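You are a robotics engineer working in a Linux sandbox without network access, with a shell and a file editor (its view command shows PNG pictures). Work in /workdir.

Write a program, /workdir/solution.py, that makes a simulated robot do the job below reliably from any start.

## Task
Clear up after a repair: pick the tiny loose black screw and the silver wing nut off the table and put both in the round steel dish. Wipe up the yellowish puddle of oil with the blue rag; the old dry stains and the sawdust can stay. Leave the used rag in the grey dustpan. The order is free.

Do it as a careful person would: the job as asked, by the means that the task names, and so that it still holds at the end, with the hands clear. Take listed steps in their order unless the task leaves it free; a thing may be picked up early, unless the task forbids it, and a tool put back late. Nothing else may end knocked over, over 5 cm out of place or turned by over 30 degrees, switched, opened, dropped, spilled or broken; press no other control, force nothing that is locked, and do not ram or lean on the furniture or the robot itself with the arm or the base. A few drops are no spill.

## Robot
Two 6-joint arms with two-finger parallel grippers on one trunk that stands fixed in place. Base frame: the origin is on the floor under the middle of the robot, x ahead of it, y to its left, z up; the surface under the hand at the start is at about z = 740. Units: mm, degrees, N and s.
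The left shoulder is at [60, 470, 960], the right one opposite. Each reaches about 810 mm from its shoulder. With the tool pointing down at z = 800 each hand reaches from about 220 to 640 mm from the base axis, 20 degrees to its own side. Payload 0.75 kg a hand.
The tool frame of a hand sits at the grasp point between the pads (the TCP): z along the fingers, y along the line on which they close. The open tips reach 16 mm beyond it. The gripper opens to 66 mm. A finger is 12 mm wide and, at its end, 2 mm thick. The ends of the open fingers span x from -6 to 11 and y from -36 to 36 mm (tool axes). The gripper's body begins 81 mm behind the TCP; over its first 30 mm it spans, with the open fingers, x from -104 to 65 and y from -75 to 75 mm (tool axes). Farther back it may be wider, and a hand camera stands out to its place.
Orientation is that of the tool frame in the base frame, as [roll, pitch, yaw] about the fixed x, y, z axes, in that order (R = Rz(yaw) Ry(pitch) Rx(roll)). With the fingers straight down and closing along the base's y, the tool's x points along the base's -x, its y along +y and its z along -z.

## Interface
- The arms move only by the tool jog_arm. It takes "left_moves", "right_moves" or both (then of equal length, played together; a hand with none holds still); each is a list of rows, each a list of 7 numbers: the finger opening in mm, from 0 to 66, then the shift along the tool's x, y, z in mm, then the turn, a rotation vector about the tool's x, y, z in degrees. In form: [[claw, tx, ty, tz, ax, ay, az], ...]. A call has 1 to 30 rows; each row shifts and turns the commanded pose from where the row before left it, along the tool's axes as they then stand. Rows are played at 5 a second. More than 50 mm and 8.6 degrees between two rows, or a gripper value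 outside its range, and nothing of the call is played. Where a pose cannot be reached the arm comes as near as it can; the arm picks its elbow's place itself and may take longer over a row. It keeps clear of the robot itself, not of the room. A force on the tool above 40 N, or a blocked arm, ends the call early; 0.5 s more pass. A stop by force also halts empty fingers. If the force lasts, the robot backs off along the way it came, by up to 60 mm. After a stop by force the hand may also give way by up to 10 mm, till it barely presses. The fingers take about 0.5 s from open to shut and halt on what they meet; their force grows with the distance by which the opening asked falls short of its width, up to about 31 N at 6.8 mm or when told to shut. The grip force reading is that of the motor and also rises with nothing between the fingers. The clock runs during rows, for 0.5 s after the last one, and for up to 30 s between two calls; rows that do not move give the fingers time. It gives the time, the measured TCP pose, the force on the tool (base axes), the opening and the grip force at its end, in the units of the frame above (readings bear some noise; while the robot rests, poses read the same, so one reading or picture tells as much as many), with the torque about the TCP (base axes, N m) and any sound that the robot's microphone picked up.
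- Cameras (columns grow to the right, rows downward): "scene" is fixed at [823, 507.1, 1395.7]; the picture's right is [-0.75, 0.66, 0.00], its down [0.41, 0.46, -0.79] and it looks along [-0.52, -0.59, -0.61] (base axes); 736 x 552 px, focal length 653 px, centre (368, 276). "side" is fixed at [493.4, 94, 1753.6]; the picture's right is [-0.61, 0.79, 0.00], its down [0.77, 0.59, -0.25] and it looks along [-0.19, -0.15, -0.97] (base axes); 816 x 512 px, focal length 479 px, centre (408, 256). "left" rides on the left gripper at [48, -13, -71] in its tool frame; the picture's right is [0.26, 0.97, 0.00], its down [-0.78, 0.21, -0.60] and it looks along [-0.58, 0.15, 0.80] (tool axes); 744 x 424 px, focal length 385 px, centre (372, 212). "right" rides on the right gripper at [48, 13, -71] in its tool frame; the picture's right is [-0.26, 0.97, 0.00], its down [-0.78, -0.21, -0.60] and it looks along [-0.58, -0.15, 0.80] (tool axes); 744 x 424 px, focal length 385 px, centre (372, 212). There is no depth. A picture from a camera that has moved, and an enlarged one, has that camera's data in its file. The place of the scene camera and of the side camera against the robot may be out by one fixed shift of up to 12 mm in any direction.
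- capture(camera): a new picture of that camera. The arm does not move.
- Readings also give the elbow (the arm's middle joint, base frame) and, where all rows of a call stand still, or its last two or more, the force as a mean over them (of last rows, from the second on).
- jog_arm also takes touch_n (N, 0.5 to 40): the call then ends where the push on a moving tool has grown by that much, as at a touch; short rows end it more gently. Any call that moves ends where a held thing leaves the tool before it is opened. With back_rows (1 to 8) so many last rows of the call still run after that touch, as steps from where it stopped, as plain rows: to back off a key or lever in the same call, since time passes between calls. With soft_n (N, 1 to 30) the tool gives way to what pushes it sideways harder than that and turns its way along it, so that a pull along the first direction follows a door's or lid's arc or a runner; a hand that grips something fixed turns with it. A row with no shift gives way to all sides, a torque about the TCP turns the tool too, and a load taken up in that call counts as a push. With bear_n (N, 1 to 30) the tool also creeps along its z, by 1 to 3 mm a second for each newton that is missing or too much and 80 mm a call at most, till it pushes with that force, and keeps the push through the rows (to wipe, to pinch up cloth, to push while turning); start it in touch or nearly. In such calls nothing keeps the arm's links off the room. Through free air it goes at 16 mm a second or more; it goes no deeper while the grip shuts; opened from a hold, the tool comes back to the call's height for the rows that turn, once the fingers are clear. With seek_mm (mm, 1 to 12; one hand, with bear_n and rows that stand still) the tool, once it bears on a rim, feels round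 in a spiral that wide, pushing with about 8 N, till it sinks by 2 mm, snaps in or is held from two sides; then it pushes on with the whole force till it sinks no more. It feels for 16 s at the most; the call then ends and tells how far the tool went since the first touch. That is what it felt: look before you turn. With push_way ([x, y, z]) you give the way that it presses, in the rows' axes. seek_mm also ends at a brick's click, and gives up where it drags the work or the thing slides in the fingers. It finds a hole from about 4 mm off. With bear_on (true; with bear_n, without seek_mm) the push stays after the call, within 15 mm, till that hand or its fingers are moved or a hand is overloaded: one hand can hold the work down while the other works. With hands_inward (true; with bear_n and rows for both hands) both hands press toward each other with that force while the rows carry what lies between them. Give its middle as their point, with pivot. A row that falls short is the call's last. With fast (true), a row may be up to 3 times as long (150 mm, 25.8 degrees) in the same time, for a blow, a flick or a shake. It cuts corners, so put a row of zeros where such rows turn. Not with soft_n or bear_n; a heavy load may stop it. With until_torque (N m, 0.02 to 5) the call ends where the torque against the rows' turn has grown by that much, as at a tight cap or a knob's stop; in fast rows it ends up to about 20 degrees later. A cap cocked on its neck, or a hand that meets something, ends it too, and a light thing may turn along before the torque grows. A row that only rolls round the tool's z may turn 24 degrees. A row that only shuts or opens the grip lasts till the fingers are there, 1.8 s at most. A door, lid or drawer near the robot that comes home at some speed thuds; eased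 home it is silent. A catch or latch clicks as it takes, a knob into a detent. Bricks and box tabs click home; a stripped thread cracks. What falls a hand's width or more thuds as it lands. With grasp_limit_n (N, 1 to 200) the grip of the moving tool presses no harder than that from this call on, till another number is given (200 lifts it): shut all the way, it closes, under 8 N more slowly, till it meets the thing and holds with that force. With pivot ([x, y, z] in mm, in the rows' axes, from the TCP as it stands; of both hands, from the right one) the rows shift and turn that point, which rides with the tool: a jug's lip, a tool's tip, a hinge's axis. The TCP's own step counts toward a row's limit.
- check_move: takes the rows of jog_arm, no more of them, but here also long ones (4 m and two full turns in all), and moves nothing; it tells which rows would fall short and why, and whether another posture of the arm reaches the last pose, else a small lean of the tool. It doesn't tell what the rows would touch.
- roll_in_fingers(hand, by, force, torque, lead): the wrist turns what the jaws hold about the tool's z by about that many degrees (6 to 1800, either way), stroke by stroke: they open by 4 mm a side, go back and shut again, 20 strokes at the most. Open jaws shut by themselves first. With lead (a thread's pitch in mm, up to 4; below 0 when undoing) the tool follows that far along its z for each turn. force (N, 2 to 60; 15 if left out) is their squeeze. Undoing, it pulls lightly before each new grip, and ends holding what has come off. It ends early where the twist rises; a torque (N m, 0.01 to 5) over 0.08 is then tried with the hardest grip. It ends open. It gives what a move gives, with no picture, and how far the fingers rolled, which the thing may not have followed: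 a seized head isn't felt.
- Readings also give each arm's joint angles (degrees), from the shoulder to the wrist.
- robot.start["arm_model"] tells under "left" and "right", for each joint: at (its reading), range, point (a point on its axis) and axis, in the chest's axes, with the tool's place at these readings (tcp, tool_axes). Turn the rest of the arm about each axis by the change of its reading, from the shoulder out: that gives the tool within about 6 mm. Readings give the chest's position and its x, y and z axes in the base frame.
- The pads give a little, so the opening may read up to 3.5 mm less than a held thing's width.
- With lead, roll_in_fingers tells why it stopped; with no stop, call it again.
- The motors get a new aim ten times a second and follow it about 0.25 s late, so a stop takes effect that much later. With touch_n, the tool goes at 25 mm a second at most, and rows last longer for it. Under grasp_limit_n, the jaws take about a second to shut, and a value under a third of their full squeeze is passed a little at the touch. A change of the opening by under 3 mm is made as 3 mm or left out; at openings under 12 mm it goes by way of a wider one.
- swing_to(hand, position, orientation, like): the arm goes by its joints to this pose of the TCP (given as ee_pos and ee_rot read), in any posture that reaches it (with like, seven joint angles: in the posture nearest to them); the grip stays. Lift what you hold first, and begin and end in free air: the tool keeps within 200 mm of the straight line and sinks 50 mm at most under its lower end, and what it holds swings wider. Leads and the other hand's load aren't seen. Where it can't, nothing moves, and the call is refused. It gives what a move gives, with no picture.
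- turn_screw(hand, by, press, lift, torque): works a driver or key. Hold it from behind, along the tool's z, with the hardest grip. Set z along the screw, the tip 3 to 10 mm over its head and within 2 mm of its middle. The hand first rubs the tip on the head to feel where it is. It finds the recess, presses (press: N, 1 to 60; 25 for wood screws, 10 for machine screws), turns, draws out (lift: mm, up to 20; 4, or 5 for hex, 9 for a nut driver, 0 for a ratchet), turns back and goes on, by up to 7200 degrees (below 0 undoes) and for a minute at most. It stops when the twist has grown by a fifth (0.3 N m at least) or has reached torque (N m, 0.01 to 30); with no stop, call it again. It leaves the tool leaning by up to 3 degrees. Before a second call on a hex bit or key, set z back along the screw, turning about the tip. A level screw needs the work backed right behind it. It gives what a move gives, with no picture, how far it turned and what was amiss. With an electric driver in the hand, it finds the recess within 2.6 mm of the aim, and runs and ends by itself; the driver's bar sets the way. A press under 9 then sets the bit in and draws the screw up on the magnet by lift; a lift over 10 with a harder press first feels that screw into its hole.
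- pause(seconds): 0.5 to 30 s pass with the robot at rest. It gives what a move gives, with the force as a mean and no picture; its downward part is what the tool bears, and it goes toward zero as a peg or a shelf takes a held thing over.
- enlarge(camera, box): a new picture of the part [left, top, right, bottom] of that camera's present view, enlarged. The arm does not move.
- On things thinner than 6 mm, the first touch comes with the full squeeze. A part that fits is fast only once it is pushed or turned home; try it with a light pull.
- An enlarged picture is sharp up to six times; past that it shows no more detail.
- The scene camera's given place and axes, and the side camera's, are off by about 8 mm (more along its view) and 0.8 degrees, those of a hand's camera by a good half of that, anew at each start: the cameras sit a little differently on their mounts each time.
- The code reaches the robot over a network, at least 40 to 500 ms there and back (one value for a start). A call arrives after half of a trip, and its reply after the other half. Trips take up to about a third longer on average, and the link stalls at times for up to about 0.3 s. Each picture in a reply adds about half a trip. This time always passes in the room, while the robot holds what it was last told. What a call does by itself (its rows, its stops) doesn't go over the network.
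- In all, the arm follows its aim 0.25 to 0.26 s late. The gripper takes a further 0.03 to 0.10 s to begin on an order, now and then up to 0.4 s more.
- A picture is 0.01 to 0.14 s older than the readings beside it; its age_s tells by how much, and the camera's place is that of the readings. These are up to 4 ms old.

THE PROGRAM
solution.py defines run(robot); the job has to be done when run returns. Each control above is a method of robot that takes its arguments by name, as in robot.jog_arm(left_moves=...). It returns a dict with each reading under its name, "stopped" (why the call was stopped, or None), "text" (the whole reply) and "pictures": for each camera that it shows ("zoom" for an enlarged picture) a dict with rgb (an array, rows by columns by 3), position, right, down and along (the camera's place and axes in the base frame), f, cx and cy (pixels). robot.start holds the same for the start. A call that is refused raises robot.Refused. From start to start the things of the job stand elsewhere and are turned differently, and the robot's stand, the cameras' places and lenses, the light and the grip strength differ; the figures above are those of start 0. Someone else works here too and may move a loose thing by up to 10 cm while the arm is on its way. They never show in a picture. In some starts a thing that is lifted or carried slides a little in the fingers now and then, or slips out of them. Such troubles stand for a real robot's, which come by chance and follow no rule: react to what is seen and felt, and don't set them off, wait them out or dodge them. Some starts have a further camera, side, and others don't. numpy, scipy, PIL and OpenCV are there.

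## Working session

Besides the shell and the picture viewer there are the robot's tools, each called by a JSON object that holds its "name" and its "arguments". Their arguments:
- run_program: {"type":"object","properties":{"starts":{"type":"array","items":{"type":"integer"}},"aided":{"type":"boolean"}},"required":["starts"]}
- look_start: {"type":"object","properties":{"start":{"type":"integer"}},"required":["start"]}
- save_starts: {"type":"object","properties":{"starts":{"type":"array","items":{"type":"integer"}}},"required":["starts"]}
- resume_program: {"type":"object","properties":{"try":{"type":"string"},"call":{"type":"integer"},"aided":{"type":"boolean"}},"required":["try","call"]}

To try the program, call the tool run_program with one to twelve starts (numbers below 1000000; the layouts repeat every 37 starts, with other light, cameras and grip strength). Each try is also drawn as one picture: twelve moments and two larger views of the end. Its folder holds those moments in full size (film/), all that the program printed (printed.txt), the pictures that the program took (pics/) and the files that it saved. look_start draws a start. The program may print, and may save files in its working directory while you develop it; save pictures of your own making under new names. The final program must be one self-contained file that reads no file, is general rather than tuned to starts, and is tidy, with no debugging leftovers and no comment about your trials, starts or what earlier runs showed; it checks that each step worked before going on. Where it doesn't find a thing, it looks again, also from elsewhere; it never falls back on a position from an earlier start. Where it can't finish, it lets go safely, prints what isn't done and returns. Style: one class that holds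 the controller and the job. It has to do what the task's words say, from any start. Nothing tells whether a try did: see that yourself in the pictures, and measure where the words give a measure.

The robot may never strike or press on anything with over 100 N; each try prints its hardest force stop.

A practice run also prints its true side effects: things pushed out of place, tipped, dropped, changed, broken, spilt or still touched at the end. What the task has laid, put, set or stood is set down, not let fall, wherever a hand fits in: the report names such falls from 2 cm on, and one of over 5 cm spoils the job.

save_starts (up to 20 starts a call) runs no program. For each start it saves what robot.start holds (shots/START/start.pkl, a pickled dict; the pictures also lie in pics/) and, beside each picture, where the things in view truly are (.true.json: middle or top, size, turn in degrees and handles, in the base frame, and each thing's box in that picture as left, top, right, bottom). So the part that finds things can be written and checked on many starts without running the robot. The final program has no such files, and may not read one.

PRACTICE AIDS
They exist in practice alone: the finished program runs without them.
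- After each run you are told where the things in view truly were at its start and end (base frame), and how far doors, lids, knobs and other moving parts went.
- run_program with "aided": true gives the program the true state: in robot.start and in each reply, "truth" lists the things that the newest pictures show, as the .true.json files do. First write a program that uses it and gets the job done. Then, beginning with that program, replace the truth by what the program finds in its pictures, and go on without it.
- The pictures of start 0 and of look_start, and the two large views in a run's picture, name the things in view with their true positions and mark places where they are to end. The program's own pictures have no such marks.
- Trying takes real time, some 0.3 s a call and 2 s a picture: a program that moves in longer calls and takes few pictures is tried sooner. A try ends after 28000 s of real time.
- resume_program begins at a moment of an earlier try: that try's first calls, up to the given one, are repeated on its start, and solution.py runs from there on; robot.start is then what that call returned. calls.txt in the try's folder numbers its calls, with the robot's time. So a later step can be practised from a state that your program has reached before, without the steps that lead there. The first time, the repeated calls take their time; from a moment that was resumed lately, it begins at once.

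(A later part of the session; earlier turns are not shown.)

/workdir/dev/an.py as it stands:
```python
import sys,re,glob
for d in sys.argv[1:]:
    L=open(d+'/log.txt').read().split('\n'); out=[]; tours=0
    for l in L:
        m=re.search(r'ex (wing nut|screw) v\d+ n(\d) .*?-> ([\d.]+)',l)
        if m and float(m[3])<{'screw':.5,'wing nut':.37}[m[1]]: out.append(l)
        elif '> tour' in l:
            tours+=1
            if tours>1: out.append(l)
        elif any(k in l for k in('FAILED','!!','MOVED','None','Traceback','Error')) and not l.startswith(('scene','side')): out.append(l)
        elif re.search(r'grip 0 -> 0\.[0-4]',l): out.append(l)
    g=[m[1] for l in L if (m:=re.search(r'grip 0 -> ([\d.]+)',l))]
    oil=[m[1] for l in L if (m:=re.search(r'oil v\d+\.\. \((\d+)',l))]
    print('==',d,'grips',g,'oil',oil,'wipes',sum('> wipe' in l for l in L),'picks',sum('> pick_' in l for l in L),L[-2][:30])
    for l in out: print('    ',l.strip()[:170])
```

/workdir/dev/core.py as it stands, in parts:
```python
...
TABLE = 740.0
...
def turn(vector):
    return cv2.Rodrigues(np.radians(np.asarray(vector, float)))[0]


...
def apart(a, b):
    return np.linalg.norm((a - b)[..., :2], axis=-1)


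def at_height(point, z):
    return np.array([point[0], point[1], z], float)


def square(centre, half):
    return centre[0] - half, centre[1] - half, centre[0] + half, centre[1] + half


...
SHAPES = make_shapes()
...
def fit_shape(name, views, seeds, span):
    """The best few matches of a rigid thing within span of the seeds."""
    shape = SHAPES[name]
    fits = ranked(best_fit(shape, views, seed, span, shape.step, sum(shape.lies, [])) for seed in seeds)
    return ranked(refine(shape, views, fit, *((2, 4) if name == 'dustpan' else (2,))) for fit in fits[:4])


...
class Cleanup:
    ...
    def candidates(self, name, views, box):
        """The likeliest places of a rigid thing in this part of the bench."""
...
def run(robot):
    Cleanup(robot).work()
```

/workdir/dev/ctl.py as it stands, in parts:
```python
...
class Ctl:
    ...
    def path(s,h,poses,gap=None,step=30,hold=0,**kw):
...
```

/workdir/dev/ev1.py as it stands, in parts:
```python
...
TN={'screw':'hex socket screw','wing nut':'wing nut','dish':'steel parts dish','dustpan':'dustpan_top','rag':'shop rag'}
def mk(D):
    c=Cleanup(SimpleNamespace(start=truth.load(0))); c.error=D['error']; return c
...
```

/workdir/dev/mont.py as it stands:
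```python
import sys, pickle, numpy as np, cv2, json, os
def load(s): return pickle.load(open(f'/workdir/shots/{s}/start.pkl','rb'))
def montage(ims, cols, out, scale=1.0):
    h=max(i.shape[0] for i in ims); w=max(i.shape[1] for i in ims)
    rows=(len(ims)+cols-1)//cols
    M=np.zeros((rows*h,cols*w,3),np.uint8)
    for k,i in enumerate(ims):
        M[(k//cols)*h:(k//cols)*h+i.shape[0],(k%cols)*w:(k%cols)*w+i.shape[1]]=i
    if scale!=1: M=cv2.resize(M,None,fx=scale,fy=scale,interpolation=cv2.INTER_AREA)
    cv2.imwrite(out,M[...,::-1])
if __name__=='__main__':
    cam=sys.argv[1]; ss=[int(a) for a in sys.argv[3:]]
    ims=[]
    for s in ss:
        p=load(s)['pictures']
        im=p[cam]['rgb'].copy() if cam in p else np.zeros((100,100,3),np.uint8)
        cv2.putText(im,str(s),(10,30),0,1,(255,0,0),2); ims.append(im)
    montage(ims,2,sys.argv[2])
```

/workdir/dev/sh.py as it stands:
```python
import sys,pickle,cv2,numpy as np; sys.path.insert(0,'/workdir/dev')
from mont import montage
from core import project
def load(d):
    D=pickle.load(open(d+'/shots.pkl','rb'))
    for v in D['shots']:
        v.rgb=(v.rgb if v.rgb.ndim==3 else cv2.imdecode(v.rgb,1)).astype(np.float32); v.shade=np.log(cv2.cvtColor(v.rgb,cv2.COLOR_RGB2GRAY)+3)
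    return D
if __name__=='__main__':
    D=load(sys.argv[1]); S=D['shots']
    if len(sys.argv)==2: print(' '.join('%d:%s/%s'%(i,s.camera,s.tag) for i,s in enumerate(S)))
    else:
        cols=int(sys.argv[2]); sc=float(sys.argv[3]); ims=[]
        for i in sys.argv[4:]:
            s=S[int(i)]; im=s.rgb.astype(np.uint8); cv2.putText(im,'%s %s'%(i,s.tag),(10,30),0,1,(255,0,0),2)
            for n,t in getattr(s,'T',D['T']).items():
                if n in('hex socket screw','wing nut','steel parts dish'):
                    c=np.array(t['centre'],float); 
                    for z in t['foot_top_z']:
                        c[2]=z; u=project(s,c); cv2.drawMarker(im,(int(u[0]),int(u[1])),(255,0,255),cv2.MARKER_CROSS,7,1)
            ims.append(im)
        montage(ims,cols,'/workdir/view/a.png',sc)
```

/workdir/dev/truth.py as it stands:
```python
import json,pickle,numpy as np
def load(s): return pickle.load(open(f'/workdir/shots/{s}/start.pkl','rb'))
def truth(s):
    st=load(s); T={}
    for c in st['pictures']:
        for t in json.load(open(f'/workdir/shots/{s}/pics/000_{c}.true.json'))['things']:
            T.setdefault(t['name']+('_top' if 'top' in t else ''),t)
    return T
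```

{"name": "run_program", "arguments": {"starts": [106,217,328,439,550,661,772,883], "aided": true}}

```text
start 106: the program ran to its end; ended at 271 s after 202 calls; force stops 0; side effects: none; picture: runs/017_start106/film.png
truly, at the start (base frame, mm): hex socket screw middle [387.0, -209.0, 748.0], turned -30.0 degrees; steel parts dish middle [587.0, -20.0, 761.0], turned 2.0 degrees; wing nut middle [480.0, -27.0, 750.0], turned 42.0 degrees; shop rag middle [647.0, 187.0, 751.0], its own corners [[675.0, 214.0, 741.0], [747.0, 154.0, 741.0], [656.0, 78.0, 765.0], [529.0, 230.0, 741.0]], 54% lying open; dustpan top [338.0, 363.0, 745.0], turned -93.0 degrees; lid middle [600.0, 420.0, 899.0], turned -90.0 degrees; dustpan middle [340.0, 401.0, 772.0], turned -93.0 degrees; paint tin middle [600.0, 420.0, 818.0], turned -90.0 degrees
truly, at the end (base frame, mm): hex socket screw middle [581.0, 7.0, 758.0], turned 119.0 degrees; steel parts dish middle [587.0, -20.0, 761.0], turned 2.0 degrees; wing nut middle [606.0, -38.0, 764.0], turned 47.0 degrees; shop rag middle [354.0, 374.0, 758.0], its own corners [[335.0, 393.0, 744.0], [379.0, 401.0, 744.0], [314.0, 345.0, 745.0], [286.0, 328.0, 745.0]], 18% lying open; dustpan top [338.0, 363.0, 745.0], turned -93.0 degrees; lid middle [600.0, 420.0, 899.0], turned -90.0 degrees; dustpan middle [340.0, 401.0, 772.0], turned -93.0 degrees; paint tin middle [600.0, 420.0, 818.0], turned -90.0 degrees
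truly, parts that move: multimeter dial turns from -60 (shut) to 60 (open) degrees: -60 at the start, -60 to -60 on the way, -60 at the end; degreaser bottle trigger turns from 0 (shut) to 20 (open) degrees: -0 at the start, -0 to -0 on the way, -0 at the end
Done.

start 217: the program ran to its end; ended at 325 s after 176 calls; force stops 0; side effects: none; picture: runs/017_start217/film.png
truly, at the start (base frame, mm): hex socket screw middle [387.0, -209.0, 748.0], turned -30.0 degrees; steel parts dish middle [587.0, -20.0, 761.0], turned 2.0 degrees; wing nut middle [480.0, -27.0, 750.0], turned 42.0 degrees; shop rag middle [647.0, 187.0, 751.0], its own corners [[675.0, 214.0, 741.0], [747.0, 154.0, 741.0], [656.0, 79.0, 765.0], [529.0, 230.0, 741.0]], 54% lying open; dustpan top [338.0, 363.0, 745.0], turned -92.0 degrees; dustpan middle [340.0, 401.0, 772.0], turned -92.0 degrees; lid middle [600.0, 420.0, 899.0], turned -90.0 degrees; nine-volt battery middle [710.0, -150.0, 764.0], turned -111.0 degrees; nine-volt battery middle [700.0, -200.0, 764.0], turned -76.0 degrees
truly, at the end (base frame, mm): hex socket screw middle [571.0, -4.0, 758.0], turned -30.0 degrees; steel parts dish middle [587.0, -20.0, 761.0], turned 2.0 degrees; wing nut middle [603.0, -40.0, 764.0], turned 53.0 degrees; shop rag middle [337.0, 357.0, 756.0], its own corners [[321.0, 436.0, 744.0], [358.0, 351.0, 745.0], [332.0, 349.0, 747.0], [316.0, 322.0, 745.0]], 19% lying open; dustpan top [338.0, 363.0, 745.0], turned -92.0 degrees; lid middle [600.0, 420.0, 899.0], turned -90.0 degrees; dustpan middle [340.0, 401.0, 772.0], turned -92.0 degrees; paint tin middle [600.0, 420.0, 818.0], turned -90.0 degrees
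truly, parts that move: multimeter dial turns from -60 (shut) to 60 (open) degrees: -60 at the start, -60 to -60 on the way, -60 at the end; degreaser bottle trigger turns from 0 (shut) to 20 (open) degrees: -0 at the start, -0 to -0 on the way, -0 at the end
Done.

start 328: the program ran to its end; ended at 261 s after 173 calls; force stops 0; side effects: none; picture: runs/017_start328/film.png
truly, at the start (base frame, mm): hex socket screw middle [387.0, -209.0, 748.0], turned -30.0 degrees; steel parts dish middle [587.0, -20.0, 761.0], turned 2.0 degrees; wing nut middle [480.0, -27.0, 750.0], turned 42.0 degrees; shop rag middle [647.0, 187.0, 751.0], its own corners [[675.0, 214.0, 741.0], [747.0, 154.0, 741.0], [656.0, 79.0, 765.0], [529.0, 230.0, 741.0]], 54% lying open; dustpan top [338.0, 363.0, 745.0], turned -92.0 degrees; dustpan middle [340.0, 401.0, 772.0], turned -92.0 degrees; lid middle [600.0, 420.0, 899.0], turned -90.0 degrees; nine-volt battery middle [700.0, -200.0, 764.0], turned -76.0 degrees; nine-volt battery middle [710.0, -150.0, 764.0], turned -111.0 degrees; multimeter dial middle [686.0, -340.0, 779.0], turned to -60.0 degrees (shut -60.0, open 60.0); paint tin middle [600.0, 420.0, 818.0], turned -90.0 degrees; multimeter middle [700.0, -340.0, 757.0], turned -90.0 degrees
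truly, at the end (base frame, mm): hex socket screw middle [565.0, -9.0, 758.0], turned -29.0 degrees; steel parts dish middle [588.0, -20.0, 761.0], turned 1.0 degrees; wing nut middle [602.0, -40.0, 764.0], turned 52.0 degrees; shop rag middle [349.0, 386.0, 757.0], its own corners [[376.0, 388.0, 747.0], [362.0, 394.0, 744.0], [320.0, 317.0, 747.0], [278.0, 385.0, 744.0]], 18% lying open; dustpan top [338.0, 363.0, 745.0], turned -93.0 degrees; lid middle [600.0, 420.0, 899.0], turned -90.0 degrees; dustpan middle [340.0, 401.0, 772.0], turned -93.0 degrees; paint tin middle [600.0, 420.0, 818.0], turned -90.0 degrees
truly, parts that move: multimeter dial turns from -60 (shut) to 60 (open) degrees: -60 at the start, -60 to -60 on the way, -60 at the end; degreaser bottle trigger turns from 0 (shut) to 20 (open) degrees: -0 at the start, -0 to -0 on the way, -0 at the end
Done.

start 439: the program ran to its end; ended at 256 s after 174 calls; force stops 0; side effects: none; picture: runs/017_start439/film.png
truly, at the start (base frame, mm): hex socket screw middle [387.0, -209.0, 748.0], turned -30.0 degrees; steel parts dish middle [587.0, -20.0, 761.0], turned 2.0 degrees; wing nut middle [480.0, -27.0, 750.0], turned 42.0 degrees; shop rag middle [647.0, 187.0, 751.0], its own corners [[675.0, 214.0, 741.0], [747.0, 154.0, 741.0], [656.0, 78.0, 765.0], [529.0, 230.0, 741.0]], 54% lying open; dustpan top [338.0, 363.0, 745.0], turned -93.0 degrees; dustpan middle [340.0, 401.0, 772.0], turned -93.0 degrees; lid middle [600.0, 420.0, 899.0], turned -90.0 degrees; paint tin middle [600.0, 420.0, 818.0], turned -90.0 degrees
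truly, at the end (base frame, mm): hex socket screw middle [566.0, 2.0, 758.0], turned -12.0 degrees; steel parts dish middle [587.0, -20.0, 761.0], turned 2.0 degrees; wing nut middle [606.0, -37.0, 764.0], turned 50.0 degrees; shop rag middle [316.0, 354.0, 757.0], its own corners [[304.0, 354.0, 745.0], [387.0, 395.0, 746.0], [314.0, 360.0, 744.0], [267.0, 404.0, 744.0]], 21% lying open; dustpan top [338.0, 363.0, 745.0], turned -93.0 degrees; lid middle [600.0, 420.0, 899.0], turned -90.0 degrees; dustpan middle [340.0, 401.0, 772.0], turned -93.0 degrees; paint tin middle [600.0, 420.0, 818.0], turned -90.0 degrees
truly, parts that move: multimeter dial turns from -60 (shut) to 60 (open) degrees: -60 at the start, -60 to -60 on the way, -60 at the end; degreaser bottle trigger turns from 0 (shut) to 20 (open) degrees: -0 at the start, -0 to -0 on the way, -0 at the end
Done.

start 550: the program ran to its end; ended at 282 s after 184 calls; force stops 0; side effects: none; picture: runs/017_start550/film.png
truly, at the start (base frame, mm): hex socket screw middle [387.0, -209.0, 748.0], turned -30.0 degrees; steel parts dish middle [587.0, -20.0, 761.0], turned 2.0 degrees; wing nut middle [480.0, -27.0, 750.0], turned 42.0 degrees; shop rag middle [647.0, 187.0, 751.0], its own corners [[675.0, 214.0, 741.0], [747.0, 154.0, 741.0], [656.0, 78.0, 765.0], [529.0, 230.0, 741.0]], 54% lying open; dustpan top [338.0, 363.0, 745.0], turned -93.0 degrees; dustpan middle [340.0, 401.0, 772.0], turned -93.0 degrees; lid middle [600.0, 420.0, 899.0], turned -90.0 degrees; paint tin middle [600.0, 420.0, 818.0], turned -90.0 degrees
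truly, at the end (base frame, mm): hex socket screw middle [570.0, -6.0, 758.0], turned -46.0 degrees; steel parts dish middle [587.0, -20.0, 761.0], turned 2.0 degrees; wing nut middle [607.0, -39.0, 764.0], turned 50.0 degrees; shop rag middle [340.0, 367.0, 757.0], its own corners [[333.0, 391.0, 744.0], [381.0, 374.0, 744.0], [295.0, 331.0, 746.0], [284.0, 360.0, 745.0]], 19% lying open; dustpan top [338.0, 363.0, 745.0], turned -93.0 degrees; dustpan middle [340.0, 401.0, 772.0], turned -93.0 degrees; lid middle [600.0, 420.0, 899.0], turned -90.0 degrees; paint tin middle [600.0, 420.0, 818.0], turned -90.0 degrees
truly, parts that move: multimeter dial turns from -60 (shut) to 60 (open) degrees: -60 at the start, -60 to -60 on the way, -60 at the end; degreaser bottle trigger turns from 0 (shut) to 20 (open) degrees: -0 at the start, -0 to -0 on the way, -0 at the end
Done.

start 661: the program ran to its end; ended at 263 s after 186 calls; force stops 0; side effects: parts dish was pushed out of place; picture: runs/017_start661/film.png
truly, at the start (base frame, mm): hex socket screw middle [387.0, -209.0, 748.0], turned -30.0 degrees; steel parts dish middle [587.0, -20.0, 761.0], turned 2.0 degrees; wing nut middle [480.0, -27.0, 750.0], turned 42.0 degrees; shop rag middle [647.0, 187.0, 751.0], its own corners [[675.0, 214.0, 741.0], [747.0, 154.0, 741.0], [656.0, 79.0, 765.0], [529.0, 230.0, 741.0]], 54% lying open; dustpan top [338.0, 363.0, 745.0], turned -92.0 degrees; dustpan middle [340.0, 401.0, 772.0], turned -92.0 degrees; lid middle [600.0, 420.0, 899.0], turned -90.0 degrees
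truly, at the end (base frame, mm): hex socket screw middle [611.0, -111.0, 758.0], turned -20.0 degrees; steel parts dish middle [622.0, -128.0, 761.0], turned -38.0 degrees; wing nut middle [653.0, -129.0, 764.0], turned 28.0 degrees; shop rag middle [339.0, 362.0, 756.0], its own corners [[303.0, 369.0, 744.0], [348.0, 395.0, 744.0], [325.0, 333.0, 745.0], [301.0, 386.0, 744.0]], 18% lying open; dustpan top [338.0, 363.0, 745.0], turned -92.0 degrees; dustpan middle [340.0, 401.0, 772.0], turned -92.0 degrees; lid middle [600.0, 420.0, 899.0], turned -90.0 degrees; paint tin middle [600.0, 420.0, 818.0], turned -90.0 degrees
truly, parts that move: multimeter dial turns from -60 (shut) to 60 (open) degrees: -60 at the start, -60 to -60 on the way, -60 at the end; degreaser bottle trigger turns from 0 (shut) to 20 (open) degrees: -0 at the start, -0 to -0 on the way, -0 at the end
Done.

start 772: the program ran to its end; ended at 296 s after 203 calls; force stops 0; side effects: none; picture: runs/017_start772/film.png
truly, at the start (base frame, mm): hex socket screw middle [387.0, -209.0, 748.0], turned -30.0 degrees; steel parts dish middle [587.0, -20.0, 761.0], turned 2.0 degrees; wing nut middle [480.0, -27.0, 750.0], turned 42.0 degrees; shop rag middle [647.0, 187.0, 751.0], its own corners [[675.0, 214.0, 741.0], [747.0, 154.0, 741.0], [656.0, 79.0, 765.0], [529.0, 230.0, 741.0]], 54% lying open; dustpan top [338.0, 363.0, 745.0], turned -92.0 degrees; dustpan middle [340.0, 401.0, 772.0], turned -92.0 degrees; nine-volt battery middle [700.0, -200.0, 764.0], turned -76.0 degrees
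truly, at the end (base frame, mm): hex socket screw middle [571.0, -15.0, 758.0], turned 149.0 degrees; steel parts dish middle [587.0, -20.0, 761.0], turned 2.0 degrees; wing nut middle [608.0, -38.0, 764.0], turned 48.0 degrees; shop rag middle [341.0, 373.0, 755.0], its own corners [[320.0, 390.0, 744.0], [417.0, 383.0, 746.0], [305.0, 343.0, 749.0], [284.0, 408.0, 744.0]], 24% lying open; dustpan top [338.0, 363.0, 745.0], turned -92.0 degrees; lid middle [600.0, 420.0, 899.0], turned -90.0 degrees; dustpan middle [340.0, 401.0, 772.0], turned -92.0 degrees; paint tin middle [600.0, 420.0, 818.0], turned -90.0 degrees
truly, parts that move: multimeter dial turns from -60 (shut) to 60 (open) degrees: -60 at the start, -60 to -60 on the way, -60 at the end; degreaser bottle trigger turns from 0 (shut) to 20 (open) degrees: -0 at the start, -0 to -0 on the way, -0 at the end
Done.

start 883: the program ran to its end; ended at 277 s after 171 calls; force stops 0; side effects: none; picture: runs/017_start883/film.png
truly, at the start (base frame, mm): hex socket screw middle [387.0, -209.0, 748.0], turned -30.0 degrees; steel parts dish middle [587.0, -20.0, 761.0], turned 2.0 degrees; wing nut middle [480.0, -27.0, 750.0], turned 42.0 degrees; shop rag middle [647.0, 187.0, 751.0], its own corners [[675.0, 214.0, 741.0], [747.0, 154.0, 741.0], [656.0, 79.0, 765.0], [529.0, 230.0, 741.0]], 54% lying open; dustpan top [338.0, 363.0, 745.0], turned -92.0 degrees; lid middle [600.0, 420.0, 899.0], turned -90.0 degrees; paint tin middle [600.0, 420.0, 818.0], turned -90.0 degrees; dustpan middle [340.0, 401.0, 772.0], turned -92.0 degrees; degreaser bottle trigger middle [814.0, 437.0, 965.0], turned to -0.0 degrees (shut 0.0, open 20.0); degreaser bottle middle [780.0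, 450.0, 875.0], turned 160.0 degrees
truly, at the end (base frame, mm): hex socket screw middle [572.0, -3.0, 758.0], turned -12.0 degrees; steel parts dish middle [587.0, -20.0, 761.0], turned 2.0 degrees; wing nut middle [606.0, -38.0, 764.0], turned 48.0 degrees; shop rag middle [347.0, 393.0, 756.0], its own corners [[291.0, 381.0, 744.0], [385.0, 388.0, 745.0], [298.0, 347.0, 747.0], [308.0, 444.0, 744.0]], 20% lying open; dustpan top [338.0, 363.0, 745.0], turned -93.0 degrees; lid middle [600.0, 420.0, 899.0], turned -90.0 degrees; dustpan middle [340.0, 401.0, 772.0], turned -93.0 degrees; paint tin middle [600.0, 420.0, 818.0], turned -90.0 degrees
truly, parts that move: degreaser bottle trigger turns from 0 (shut) to 20 (open) degrees: -0 at the start, -0 to -0 on the way, -0 at the end; multimeter dial turns from -60 (shut) to 60 (open) degrees: -60 at the start, -60 to -60 on the way, -60 at the end
Done.
```

```bash
cd /workdir; python dev/an.py runs/017_start*; cut -c1-190 runs/017_start661/log.txt | sed -n '/pick_rag/,$p'
```

```text
== runs/017_start106 grips ['11.6', '7.0', '2.3'] oil ['889', '0', '0'] wipes 1 picks 4 cpu 41 mem 382
     ex screw v28 n1 [ 391. -210.  740.] -> 0.01 r0 yaw 0 d [-4.  2.] err [-56.  58.]
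     ex screw v32 n3 [ 391. -210.  740.] -> 0.01 r2 yaw 345 d [-2.  0.] err [-62.  62.]
== runs/017_start217 grips ['11.5', '7.0', '2.2'] oil ['925', '0', '0'] wipes 1 picks 3 cpu 40 mem 397
== runs/017_start328 grips ['11.6', '5.6', '2.8'] oil ['932', '0', '0'] wipes 1 picks 3 cpu 41 mem 392
     ex screw v33 n1 [575.  -2. 754.] -> 0.33 r2 yaw 235 d [-4. -7.] err [6. 1.]
== runs/017_start439 grips ['11.6', '5.5', '2.4'] oil ['963', '0', '0'] wipes 1 picks 3 cpu 41 mem 401
== runs/017_start550 grips ['11.7', '6.3', '2.2'] oil ['941', '18', '0', '0'] wipes 2 picks 3 cpu 40 mem 396
== runs/017_start661 grips ['11.6', '5.6', '2.4'] oil ['961', '0', '0'] wipes 1 picks 3 cpu 41 mem 398
     MOVED dish
     111.2 right -> [ 651. -133.  810.] err [  2.2  -9.5 -10.1] lean 29 F [8.5, 5.2, -1.0] gap 11.6 FAILED
     ex screw v35 n1 [ 619. -103.  754.] -> 0.18 r1 yaw 0 d [-5. -7.] err [3. 2.]
== runs/017_start772 grips ['11.5', '7.4', '2.7'] oil ['927', '0', '0'] wipes 1 picks 4 cpu 43 mem 377
     ex screw v28 n1 [ 392. -211.  740.] -> 0.01 r0 yaw 0 d [ 7. -2.] err [83.  4.]
     ex screw v32 n3 [ 392. -211.  740.] -> 0.01 r2 yaw 70 d [ 4. 12.] err [80. 18.]
     ex screw v46 n1 [580.  -1. 754.] -> 0.38 r2 yaw 235 d [ -1. -10.] err [7. 4.]
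== runs/017_start883 grips ['11.6', '6.0', '2.4'] oil ['950', '0', '0'] wipes 1 picks 3 cpu 41 mem 398
166.3 > pick_rag []
173.3 left -> [631. 188. 819.] err [-1.1 -0.6 -2.5] lean 24 F [3.3, -2.2, 5.2] gap 50.0 
174.6 left -> [631. 188. 784.] err [-0.7 -0.7 -1.2] lean 24 F [3.6, -3.0, 5.6] gap 50.0 
   rag v42.. (array([644., 185., 750.]), 27036, 0.0) [646. 187. 751.]
177.6 left -> [631. 188. 767.] err [-1.3  0.2 -2.6] lean 23 F [-5.4, 2.5, 4.5] gap 50.0 
180.8 left touch [631. 188. 759.]: 2.4/5N 1.7/6N 1.4/6N 1.3/10N xy [ 1.  -0.1] F [-7.3, 4.7, 10.0] 
186.6 left grip 0 -> 2.4/4.0 [631.8 185.6 759.9]
188.8 > wipe ['left']
197.1 left -> [372. -48. 765.] err [ 0.1 -2.6  3.8] lean 31 F [-8.5, 14.3, 7.0] gap 2.4 
200.3 left touch [372. -48. 756.]: 10.1/8N 9.7/10N 9.4/10N 8.8/13N xy [ 2.  -3.9] F [-2.6, 2.8, 12.9] 
220.2 left -> [406. -79. 754.] err [ 2.6 -1.4  7.8] lean 31 F [-11.7, 20.8, 10.3] gap 2.4 
   oil v45.. (0, '')
226.5 > put_in_dustpan ['left']
231.7 > set_down ['left', 'rag']
236.7 left -> [340. 364. 783.] err [0.6 0.1 0.3] lean 0 F [2.2, -1.7, 6.0] gap 2.4 
240.0 left touch [340. 364. 774.]: 4.2/7N 2.2/8N 0.3/7N -1.7/8N xy [0.5 0.3] F [1.6, 0.6, 8.1] 
242.0 left grip 50 -> 50.0/0.0 [340.7 365.  772.1]
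243.5 left -> [341. 365. 802.] err [ 1.5 -0.7 -0.1] lean 0 F [-1.7, 0.2, -12.0] gap 50.2 
243.5 > park ['left']
251.6 > find ['rag']
   rag v52.. (array([342., 358., 750.]), 8055, 1.0) [339. 362. 756.]
   oil v55.. (0, '')
256.3 > review []
259.7 > find ['wing nut']
   ex wing nut v61 n3 [ 663. -127.  754.] -> 0.45 r0 yaw 33 d [-3.  0.] err [7. 2.]
261.1 > find ['screw']
   ex screw v64 n3 [ 616. -114.  754.] -> 0.53 r2 yaw 245 d [0. 0.] err [ 5. -3.]
cpu 41 mem 398
```

View /workdir/runs/017_start661/film.png

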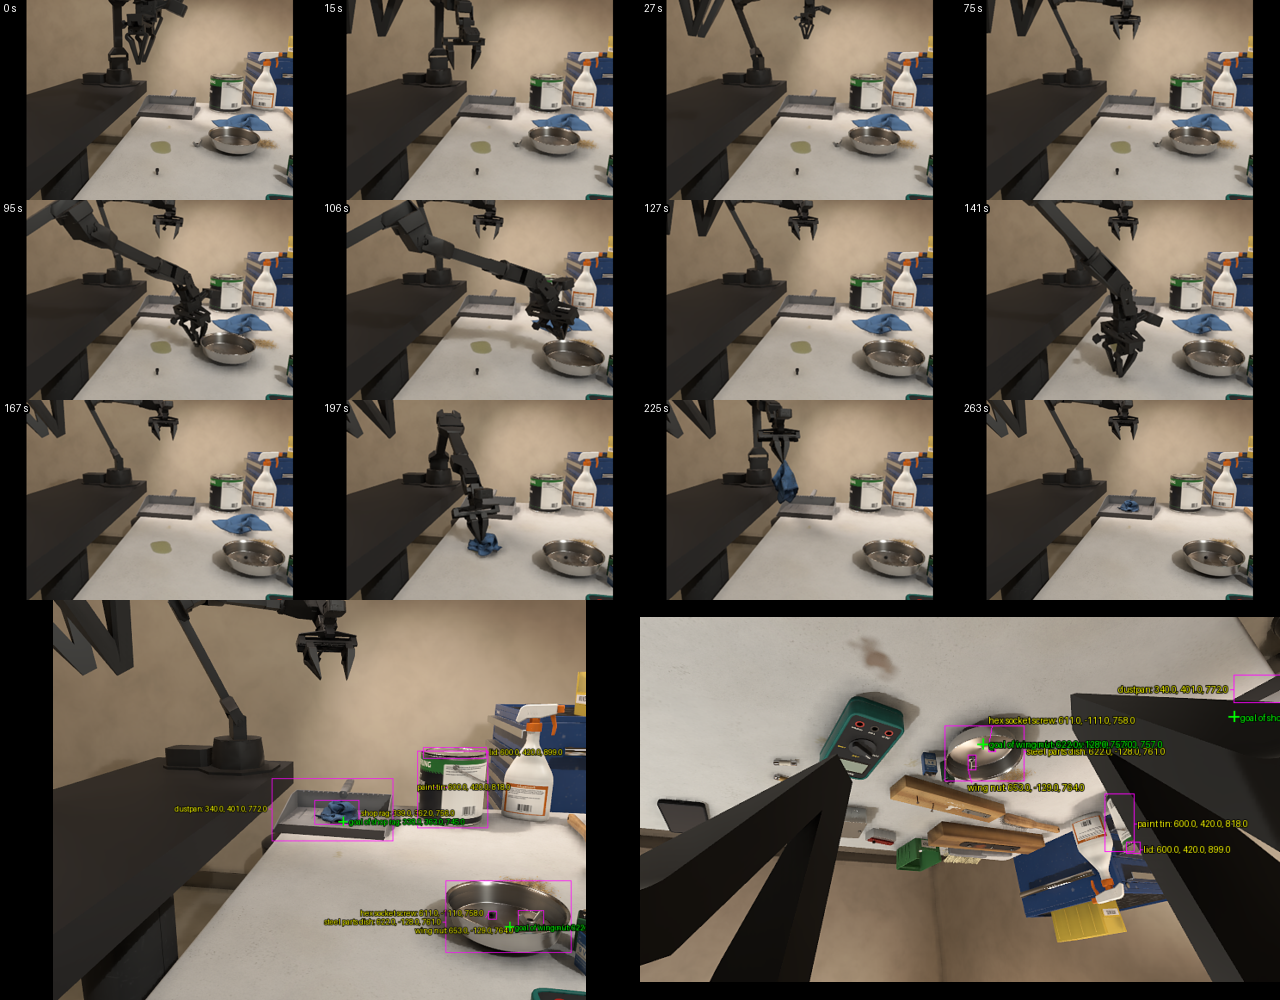

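```bash
cd /workdir; export OMP_NUM_THREADS=1; cut -c1-190 runs/017_start661/log.txt | sed -n '/pick_part/,/screw/p'; python - <<'E'
import sys; sys.path.insert(0,'dev')
from sh import *
D=load('runs/017_start661')
for i,v in enumerate(D['shots'][17:34],17): print(i,v.camera,v.tag,v.T['steel parts dish']['centre'],v.T['wing nut']['centre'])
E
awk '$2>78 && $2<116' runs/017_start661/calls.txt | tr '\n' ';'; ls runs/017_start661/film
```

```text
 82.3 > pick_part ['wing nut']
 90.6 right -> [483. -29. 789.] err [-0.1  0.2 -0.3] lean 18 F [3.4, 3.8, 5.2] gap 30.0 
   ex wing nut v19 n1 [486. -27. 740.] -> 0.48 r0 yaw 42 d [1. 1.] err [7. 1.]
 92.4 right -> [484. -28. 765.] err [-3.   3.4  2.9] lean 18 F [-3.8, -2.7, 8.3] gap 29.6 
 94.7 right -> [484. -28. 765.] err [-4.8  2.1  1.3] lean 18 F [-16.2, -13.4, 9.4] gap 29.4 
 96.9 right -> [484. -28. 765.] err [-2.   7.5  8.2] lean 19 F [-8.4, 1.2, 11.3] gap 29.0 
 99.1 right -> [484. -28. 765.] err [-3.   3.4  1.7] lean 18 F [-11.1, -5.5, 8.1] gap 29.4 
 99.9 right touch [484. -28. 757.]: 3.0/11N xy [-0.4 -1.3] F [-17.6, -12.8, 11.3] 
102.4 right grip 0 -> 11.6/30.1 [485.3 -31.3 760.3]
103.6 right -> [484. -28. 782.] err [-2.1 -1.1 -3.6] lean 17 F [4.9, 5.0, -8.5] gap 11.6 
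103.6 > put_in_dish ['right', 'wing nut']
106.3 right -> [603. -43. 810.] err [ 1.4 -6.5 -9.9] lean 35 F [-22.7, -14.6, 4.8] gap 11.6 
   MOVED dish
111.2 right -> [ 651. -133.  810.] err [  2.2  -9.5 -10.1] lean 29 F [8.5, 5.2, -1.0] gap 11.6 FAILED
112.7 right -> [ 651. -133.  810.] err [-0.9  0.7 -2.6] lean 30 F [-3.3, -2.4, 2.3] gap 11.6 
115.1 right -> [ 651. -133.  780.] err [-0.5 -3.4 -4. ] lean 29 F [-17.8, -8.1, 7.6] gap 11.6 
115.1 > set_down ['right', 'wing nut']
116.3 right -> [ 651. -133.  779.] err [ 0.6 -0.8 -1.3] lean 30 F [15.1, 8.1, -8.1] gap 11.6 
117.2 right touch [ 651. -133.  770.]: 6.2/9N xy [0.7 0.8] F [-1.8, -1.2, 8.7] 
119.4 right grip 24 -> 23.6/0.0 [ 653.5 -134.7  776.5]
120.9 right -> [ 653. -135.  807.] err [ 0.3 -3.1 -2. ] lean 30 F [1.8, 0.2, -7.5] gap 23.6 
   ex wing nut v26 n1 [ 657. -130.  754.] -> 0.52 r0 yaw 30 d [6. 3.] err [10.  2.]
120.9 > park ['right']
130.2 > pick_part ['screw']
17 left park [587.0, -20.0, 761.0] [480.0, -27.0, 750.0]
18 right park [587.0, -20.0, 761.0] [480.0, -27.0, 750.0]
19 right pick_part [562.0, -80.0, 761.0] [480.0, -27.0, 750.0]
20 scene put_in_dish [621.0, -127.0, 761.0] [606.0, -47.0, 789.0]
21 left put_in_dish [621.0, -127.0, 761.0] [606.0, -47.0, 789.0]
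22 scene put_in_dish [621.0, -128.0, 761.0] [648.0, -130.0, 796.0]
23 left put_in_dish [621.0, -128.0, 761.0] [648.0, -130.0, 796.0]
24 scene put_in_dish [621.0, -128.0, 761.0] [648.0, -135.0, 765.0]
25 left put_in_dish [621.0, -128.0, 761.0] [648.0, -134.0, 765.0]
26 right set_down [621.0, -128.0, 761.0] [653.0, -129.0, 764.0]
27 scene park [621.0, -128.0, 761.0] [653.0, -129.0, 764.0]
28 left park [621.0, -128.0, 761.0] [653.0, -129.0, 764.0]
29 right park [621.0, -128.0, 761.0] [653.0, -129.0, 764.0]
30 right pick_part [621.0, -128.0, 761.0] [653.0, -129.0, 764.0]
31 scene put_in_dish [621.0, -128.0, 761.0] [653.0, -129.0, 764.0]
32 left put_in_dish [621.0, -128.0, 761.0] [653.0, -129.0, 764.0]
33 scene put_in_dish [621.0, -128.0, 761.0] [653.0, -129.0, 764.0]
39 78.1 s enlarge;40 78.3 s enlarge;41 81.1 s jog_arm;42 82.3 s jog_arm;43 82.5 s enlarge;44 82.6 s enlarge;45 82.8 s enlarge;46 87.6 s jog_arm;47 89.0 s jog_arm;48 90.6 s jog_arm;49 90.7 s enlarge;50 92.4 s jog_arm;51 94.7 s jog_arm;52 96.9 s jog_arm;53 99.1 s jog_arm;54 99.9 s jog_arm;55 100.7 s swing_to;56 102.4 s jog_arm;57 103.6 s jog_arm;58 106.3 s jog_arm;59 107.7 s jog_arm;60 107.8 s enlarge;61 108.0 s enlarge;62 110.4 s jog_arm;63 111.2 s swing_to;64 112.7 s jog_arm;65 113.5 s jog_arm;66 113.6 s enlarge;67 113.8 s enlarge;68 115.1 s jog_arm;69 115.2 s enlarge;70 115.4 s enlarge;00_0s.png
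01_15s.png
02_27s.png
03_75s.png
04_95s.png
05_106s.png
06_127s.png
07_141s.png
08_167s.png
09_197s.png
10_225s.png
11_263s.png
```

```bash
cd /workdir; cat > dev/ev3.py <<'E'
import sys; sys.path.insert(0,'/workdir/dev')
from ev1 import *
def ev(run):
    D=load(run); S=D['shots']; c=mk(D); out=run[5:].ljust(13); rng=np.random.default_rng(0)
    for name,tag in(('dustpan','put_in_dustpan'),('dish','put_in_dish')):
        G=[]
        for v in S:
            if v.tag==tag:
                if v.camera=='scene': G.append([])
                if G: G[-1].append(v)
        for g in G[-1:] if name=='dustpan' else G[:2]:
          for views in ([g,[v for v in g if v.camera!='side']] if any(v.camera=='side' for v in g) else [g]):
            t=g[0].T[TN[name]]; tp=at_height(t.get('top',t.get('centre')),TABLE)
            a=rng.uniform(0,360); last=tp+turn([0,0,a])[:,0]*rng.uniform(50,100)
            still=fit_shape(name,views,[last],SHAPES[name].step)[0]; now=c.candidates(name,views,square(last,110))[0]
            out+=' | %s%d s%.2f x%.1f e%.0f'%(name[:2],len(views),now.score,now.merit/still.merit,apart(now.position,tp))
    return out
if __name__=='__main__':
    from multiprocessing import Pool
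    cv2.setNumThreads(1)
    for o in Pool(2).imap(ev,sys.argv[1:]): print(o,flush=True)
E
export OMP_NUM_THREADS=1 OPENBLAS_NUM_THREADS=1; python dev/ev3.py runs/015_* runs/016_start{0,1,17,20,22,25,30,33} runs/017_*
```

```text
015_start14   | du3 s0.42 x6.2 e4 | du2 s0.41 x3.7 e4 | di3 s0.55 x207.2 e2 | di2 s0.44 xinf e2 | di3 s0.47 x339.8 e2 | di2 s0.44 x4.6 e3
015_start29   | du3 s0.41 x7.5 e6 | du2 s0.41 x2.6 e8 | di3 s0.49 x281.2 e9 | di2 s0.40 x28630.4 e9 | di3 s0.47 x35.7 e10 | di2 s0.42 x17.2 e10
015_start4    | du3 s0.43 x20.6 e5 | du2 s0.32 x2.4 e5 | di3 s0.43 x17.9 e1 | di2 s0.39 x14.4 e4 | di3 s0.49 x104.9 e3 | di2 s0.40 x8.4 e5
015_start9    | du3 s0.44 x11.1 e4 | du2 s0.39 x4.3 e4 | di3 s0.48 x271.4 e5 | di2 s0.39 x17.9 e4 | di3 s0.47 x24.4 e3 | di2 s0.40 x23.9 e3
016_start0    | du3 s0.46 x23.3 e2 | du2 s0.41 x2.8 e1 | di3 s0.49 x14.1 e3 | di2 s0.38 x39.7 e8 | di3 s0.34 x6.4 e9 | di2 s0.38 x36.6 e4
016_start1    | du3 s0.45 x17.3 e8 | du2 s0.38 x2.2 e8 | di3 s0.46 x798.0 e9 | di2 s0.37 x10.2 e7 | di3 s0.43 x27.1 e9 | di2 s0.35 x9.7 e4
016_start17   | du3 s0.38 x13.0 e5 | du2 s0.34 x4.2 e5 | di3 s0.44 x82.6 e3 | di2 s0.34 x42.1 e4 | di3 s0.41 x115.2 e2 | di2 s0.33 x8.8 e6
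016_start20   | du3 s0.47 x17.5 e3 | du2 s0.44 x2.7 e2 | di3 s0.49 x81.9 e2 | di2 s0.50 xinf e2 | di3 s0.53 x1145.6 e3 | di2 s0.51 x52.0 e2
016_start22   | du3 s0.39 x15.3 e3 | du2 s0.39 x2.7 e4 | di3 s0.52 x36.8 e3 | di2 s0.46 x178.4 e2 | di3 s0.57 x1177.5 e4 | di2 s0.44 x14.2 e4
016_start25   | du3 s0.31 x6.9 e11 | du2 s0.29 x1.7 e21 | di3 s0.56 x51.9 e4 | di2 s0.56 x25.6 e3 | di3 s0.55 x65.4 e3 | di2 s0.54 x10.5 e3
016_start30   | du3 s0.52 x9.9 e1 | du2 s0.46 x3.7 e1 | di3 s0.56 x66.0 e3 | di2 s0.45 x79.4 e3 | di3 s0.56 x79.1 e3 | di2 s0.45 x13.4 e2
016_start33   | du3 s0.39 x20.8 e4 | du2 s0.40 x6.9 e2 | di3 s0.47 x44.1 e2 | di2 s0.49 x47.1 e2 | di3 s0.49 x51.4 e3 | di2 s0.50 x36.1 e3
017_start106  | du2 s0.40 x9.7 e2 | di2 s0.39 x42.0 e5 | di2 s0.40 x11.4 e5
017_start217  | du2 s0.38 x7.0 e2 | di2 s0.41 x24.5 e7 | di2 s0.43 x59.3 e7
017_start328  | du2 s0.41 x10.6 e5 | di2 s0.43 x11.9 e5 | di2 s0.41 x21.0 e8
017_start439  | du2 s0.41 x6.7 e4 | di2 s0.34 x47.8 e4 | di2 s0.35 x12.4 e4
017_start550  | du2 s0.41 x8.1 e4 | di2 s0.39 x19.0 e8 | di2 s0.40 x14.7 e8
017_start661  | du2 s0.40 x6.8 e4 | di2 s0.35 x37.0 e8 | di2 s0.38 x21.0 e8
017_start772  | du2 s0.36 x7.5 e6 | di2 s0.35 x79.1 e7 | di2 s0.36 x16.3 e5
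017_start883  | du2 s0.40 x6.5 e6 | di2 s0.40 x55.8 e7 | di2 s0.39 x19.2 e7/workdir/dev/ev3.py:16: RuntimeWarning: divide by zero encountered in scalar divide
  out+=' | %s%d s%.2f x%.1f e%.0f'%(name[:2],len(views),now.score,now.merit/still.merit,apart(now.position,tp))
/workdir/dev/ev3.py:16: RuntimeWarning: divide by zero encountered in scalar divide
  out+=' | %s%d s%.2f x%.1f e%.0f'%(name[:2],len(views),now.score,now.merit/still.merit,apart(now.position,tp))
```

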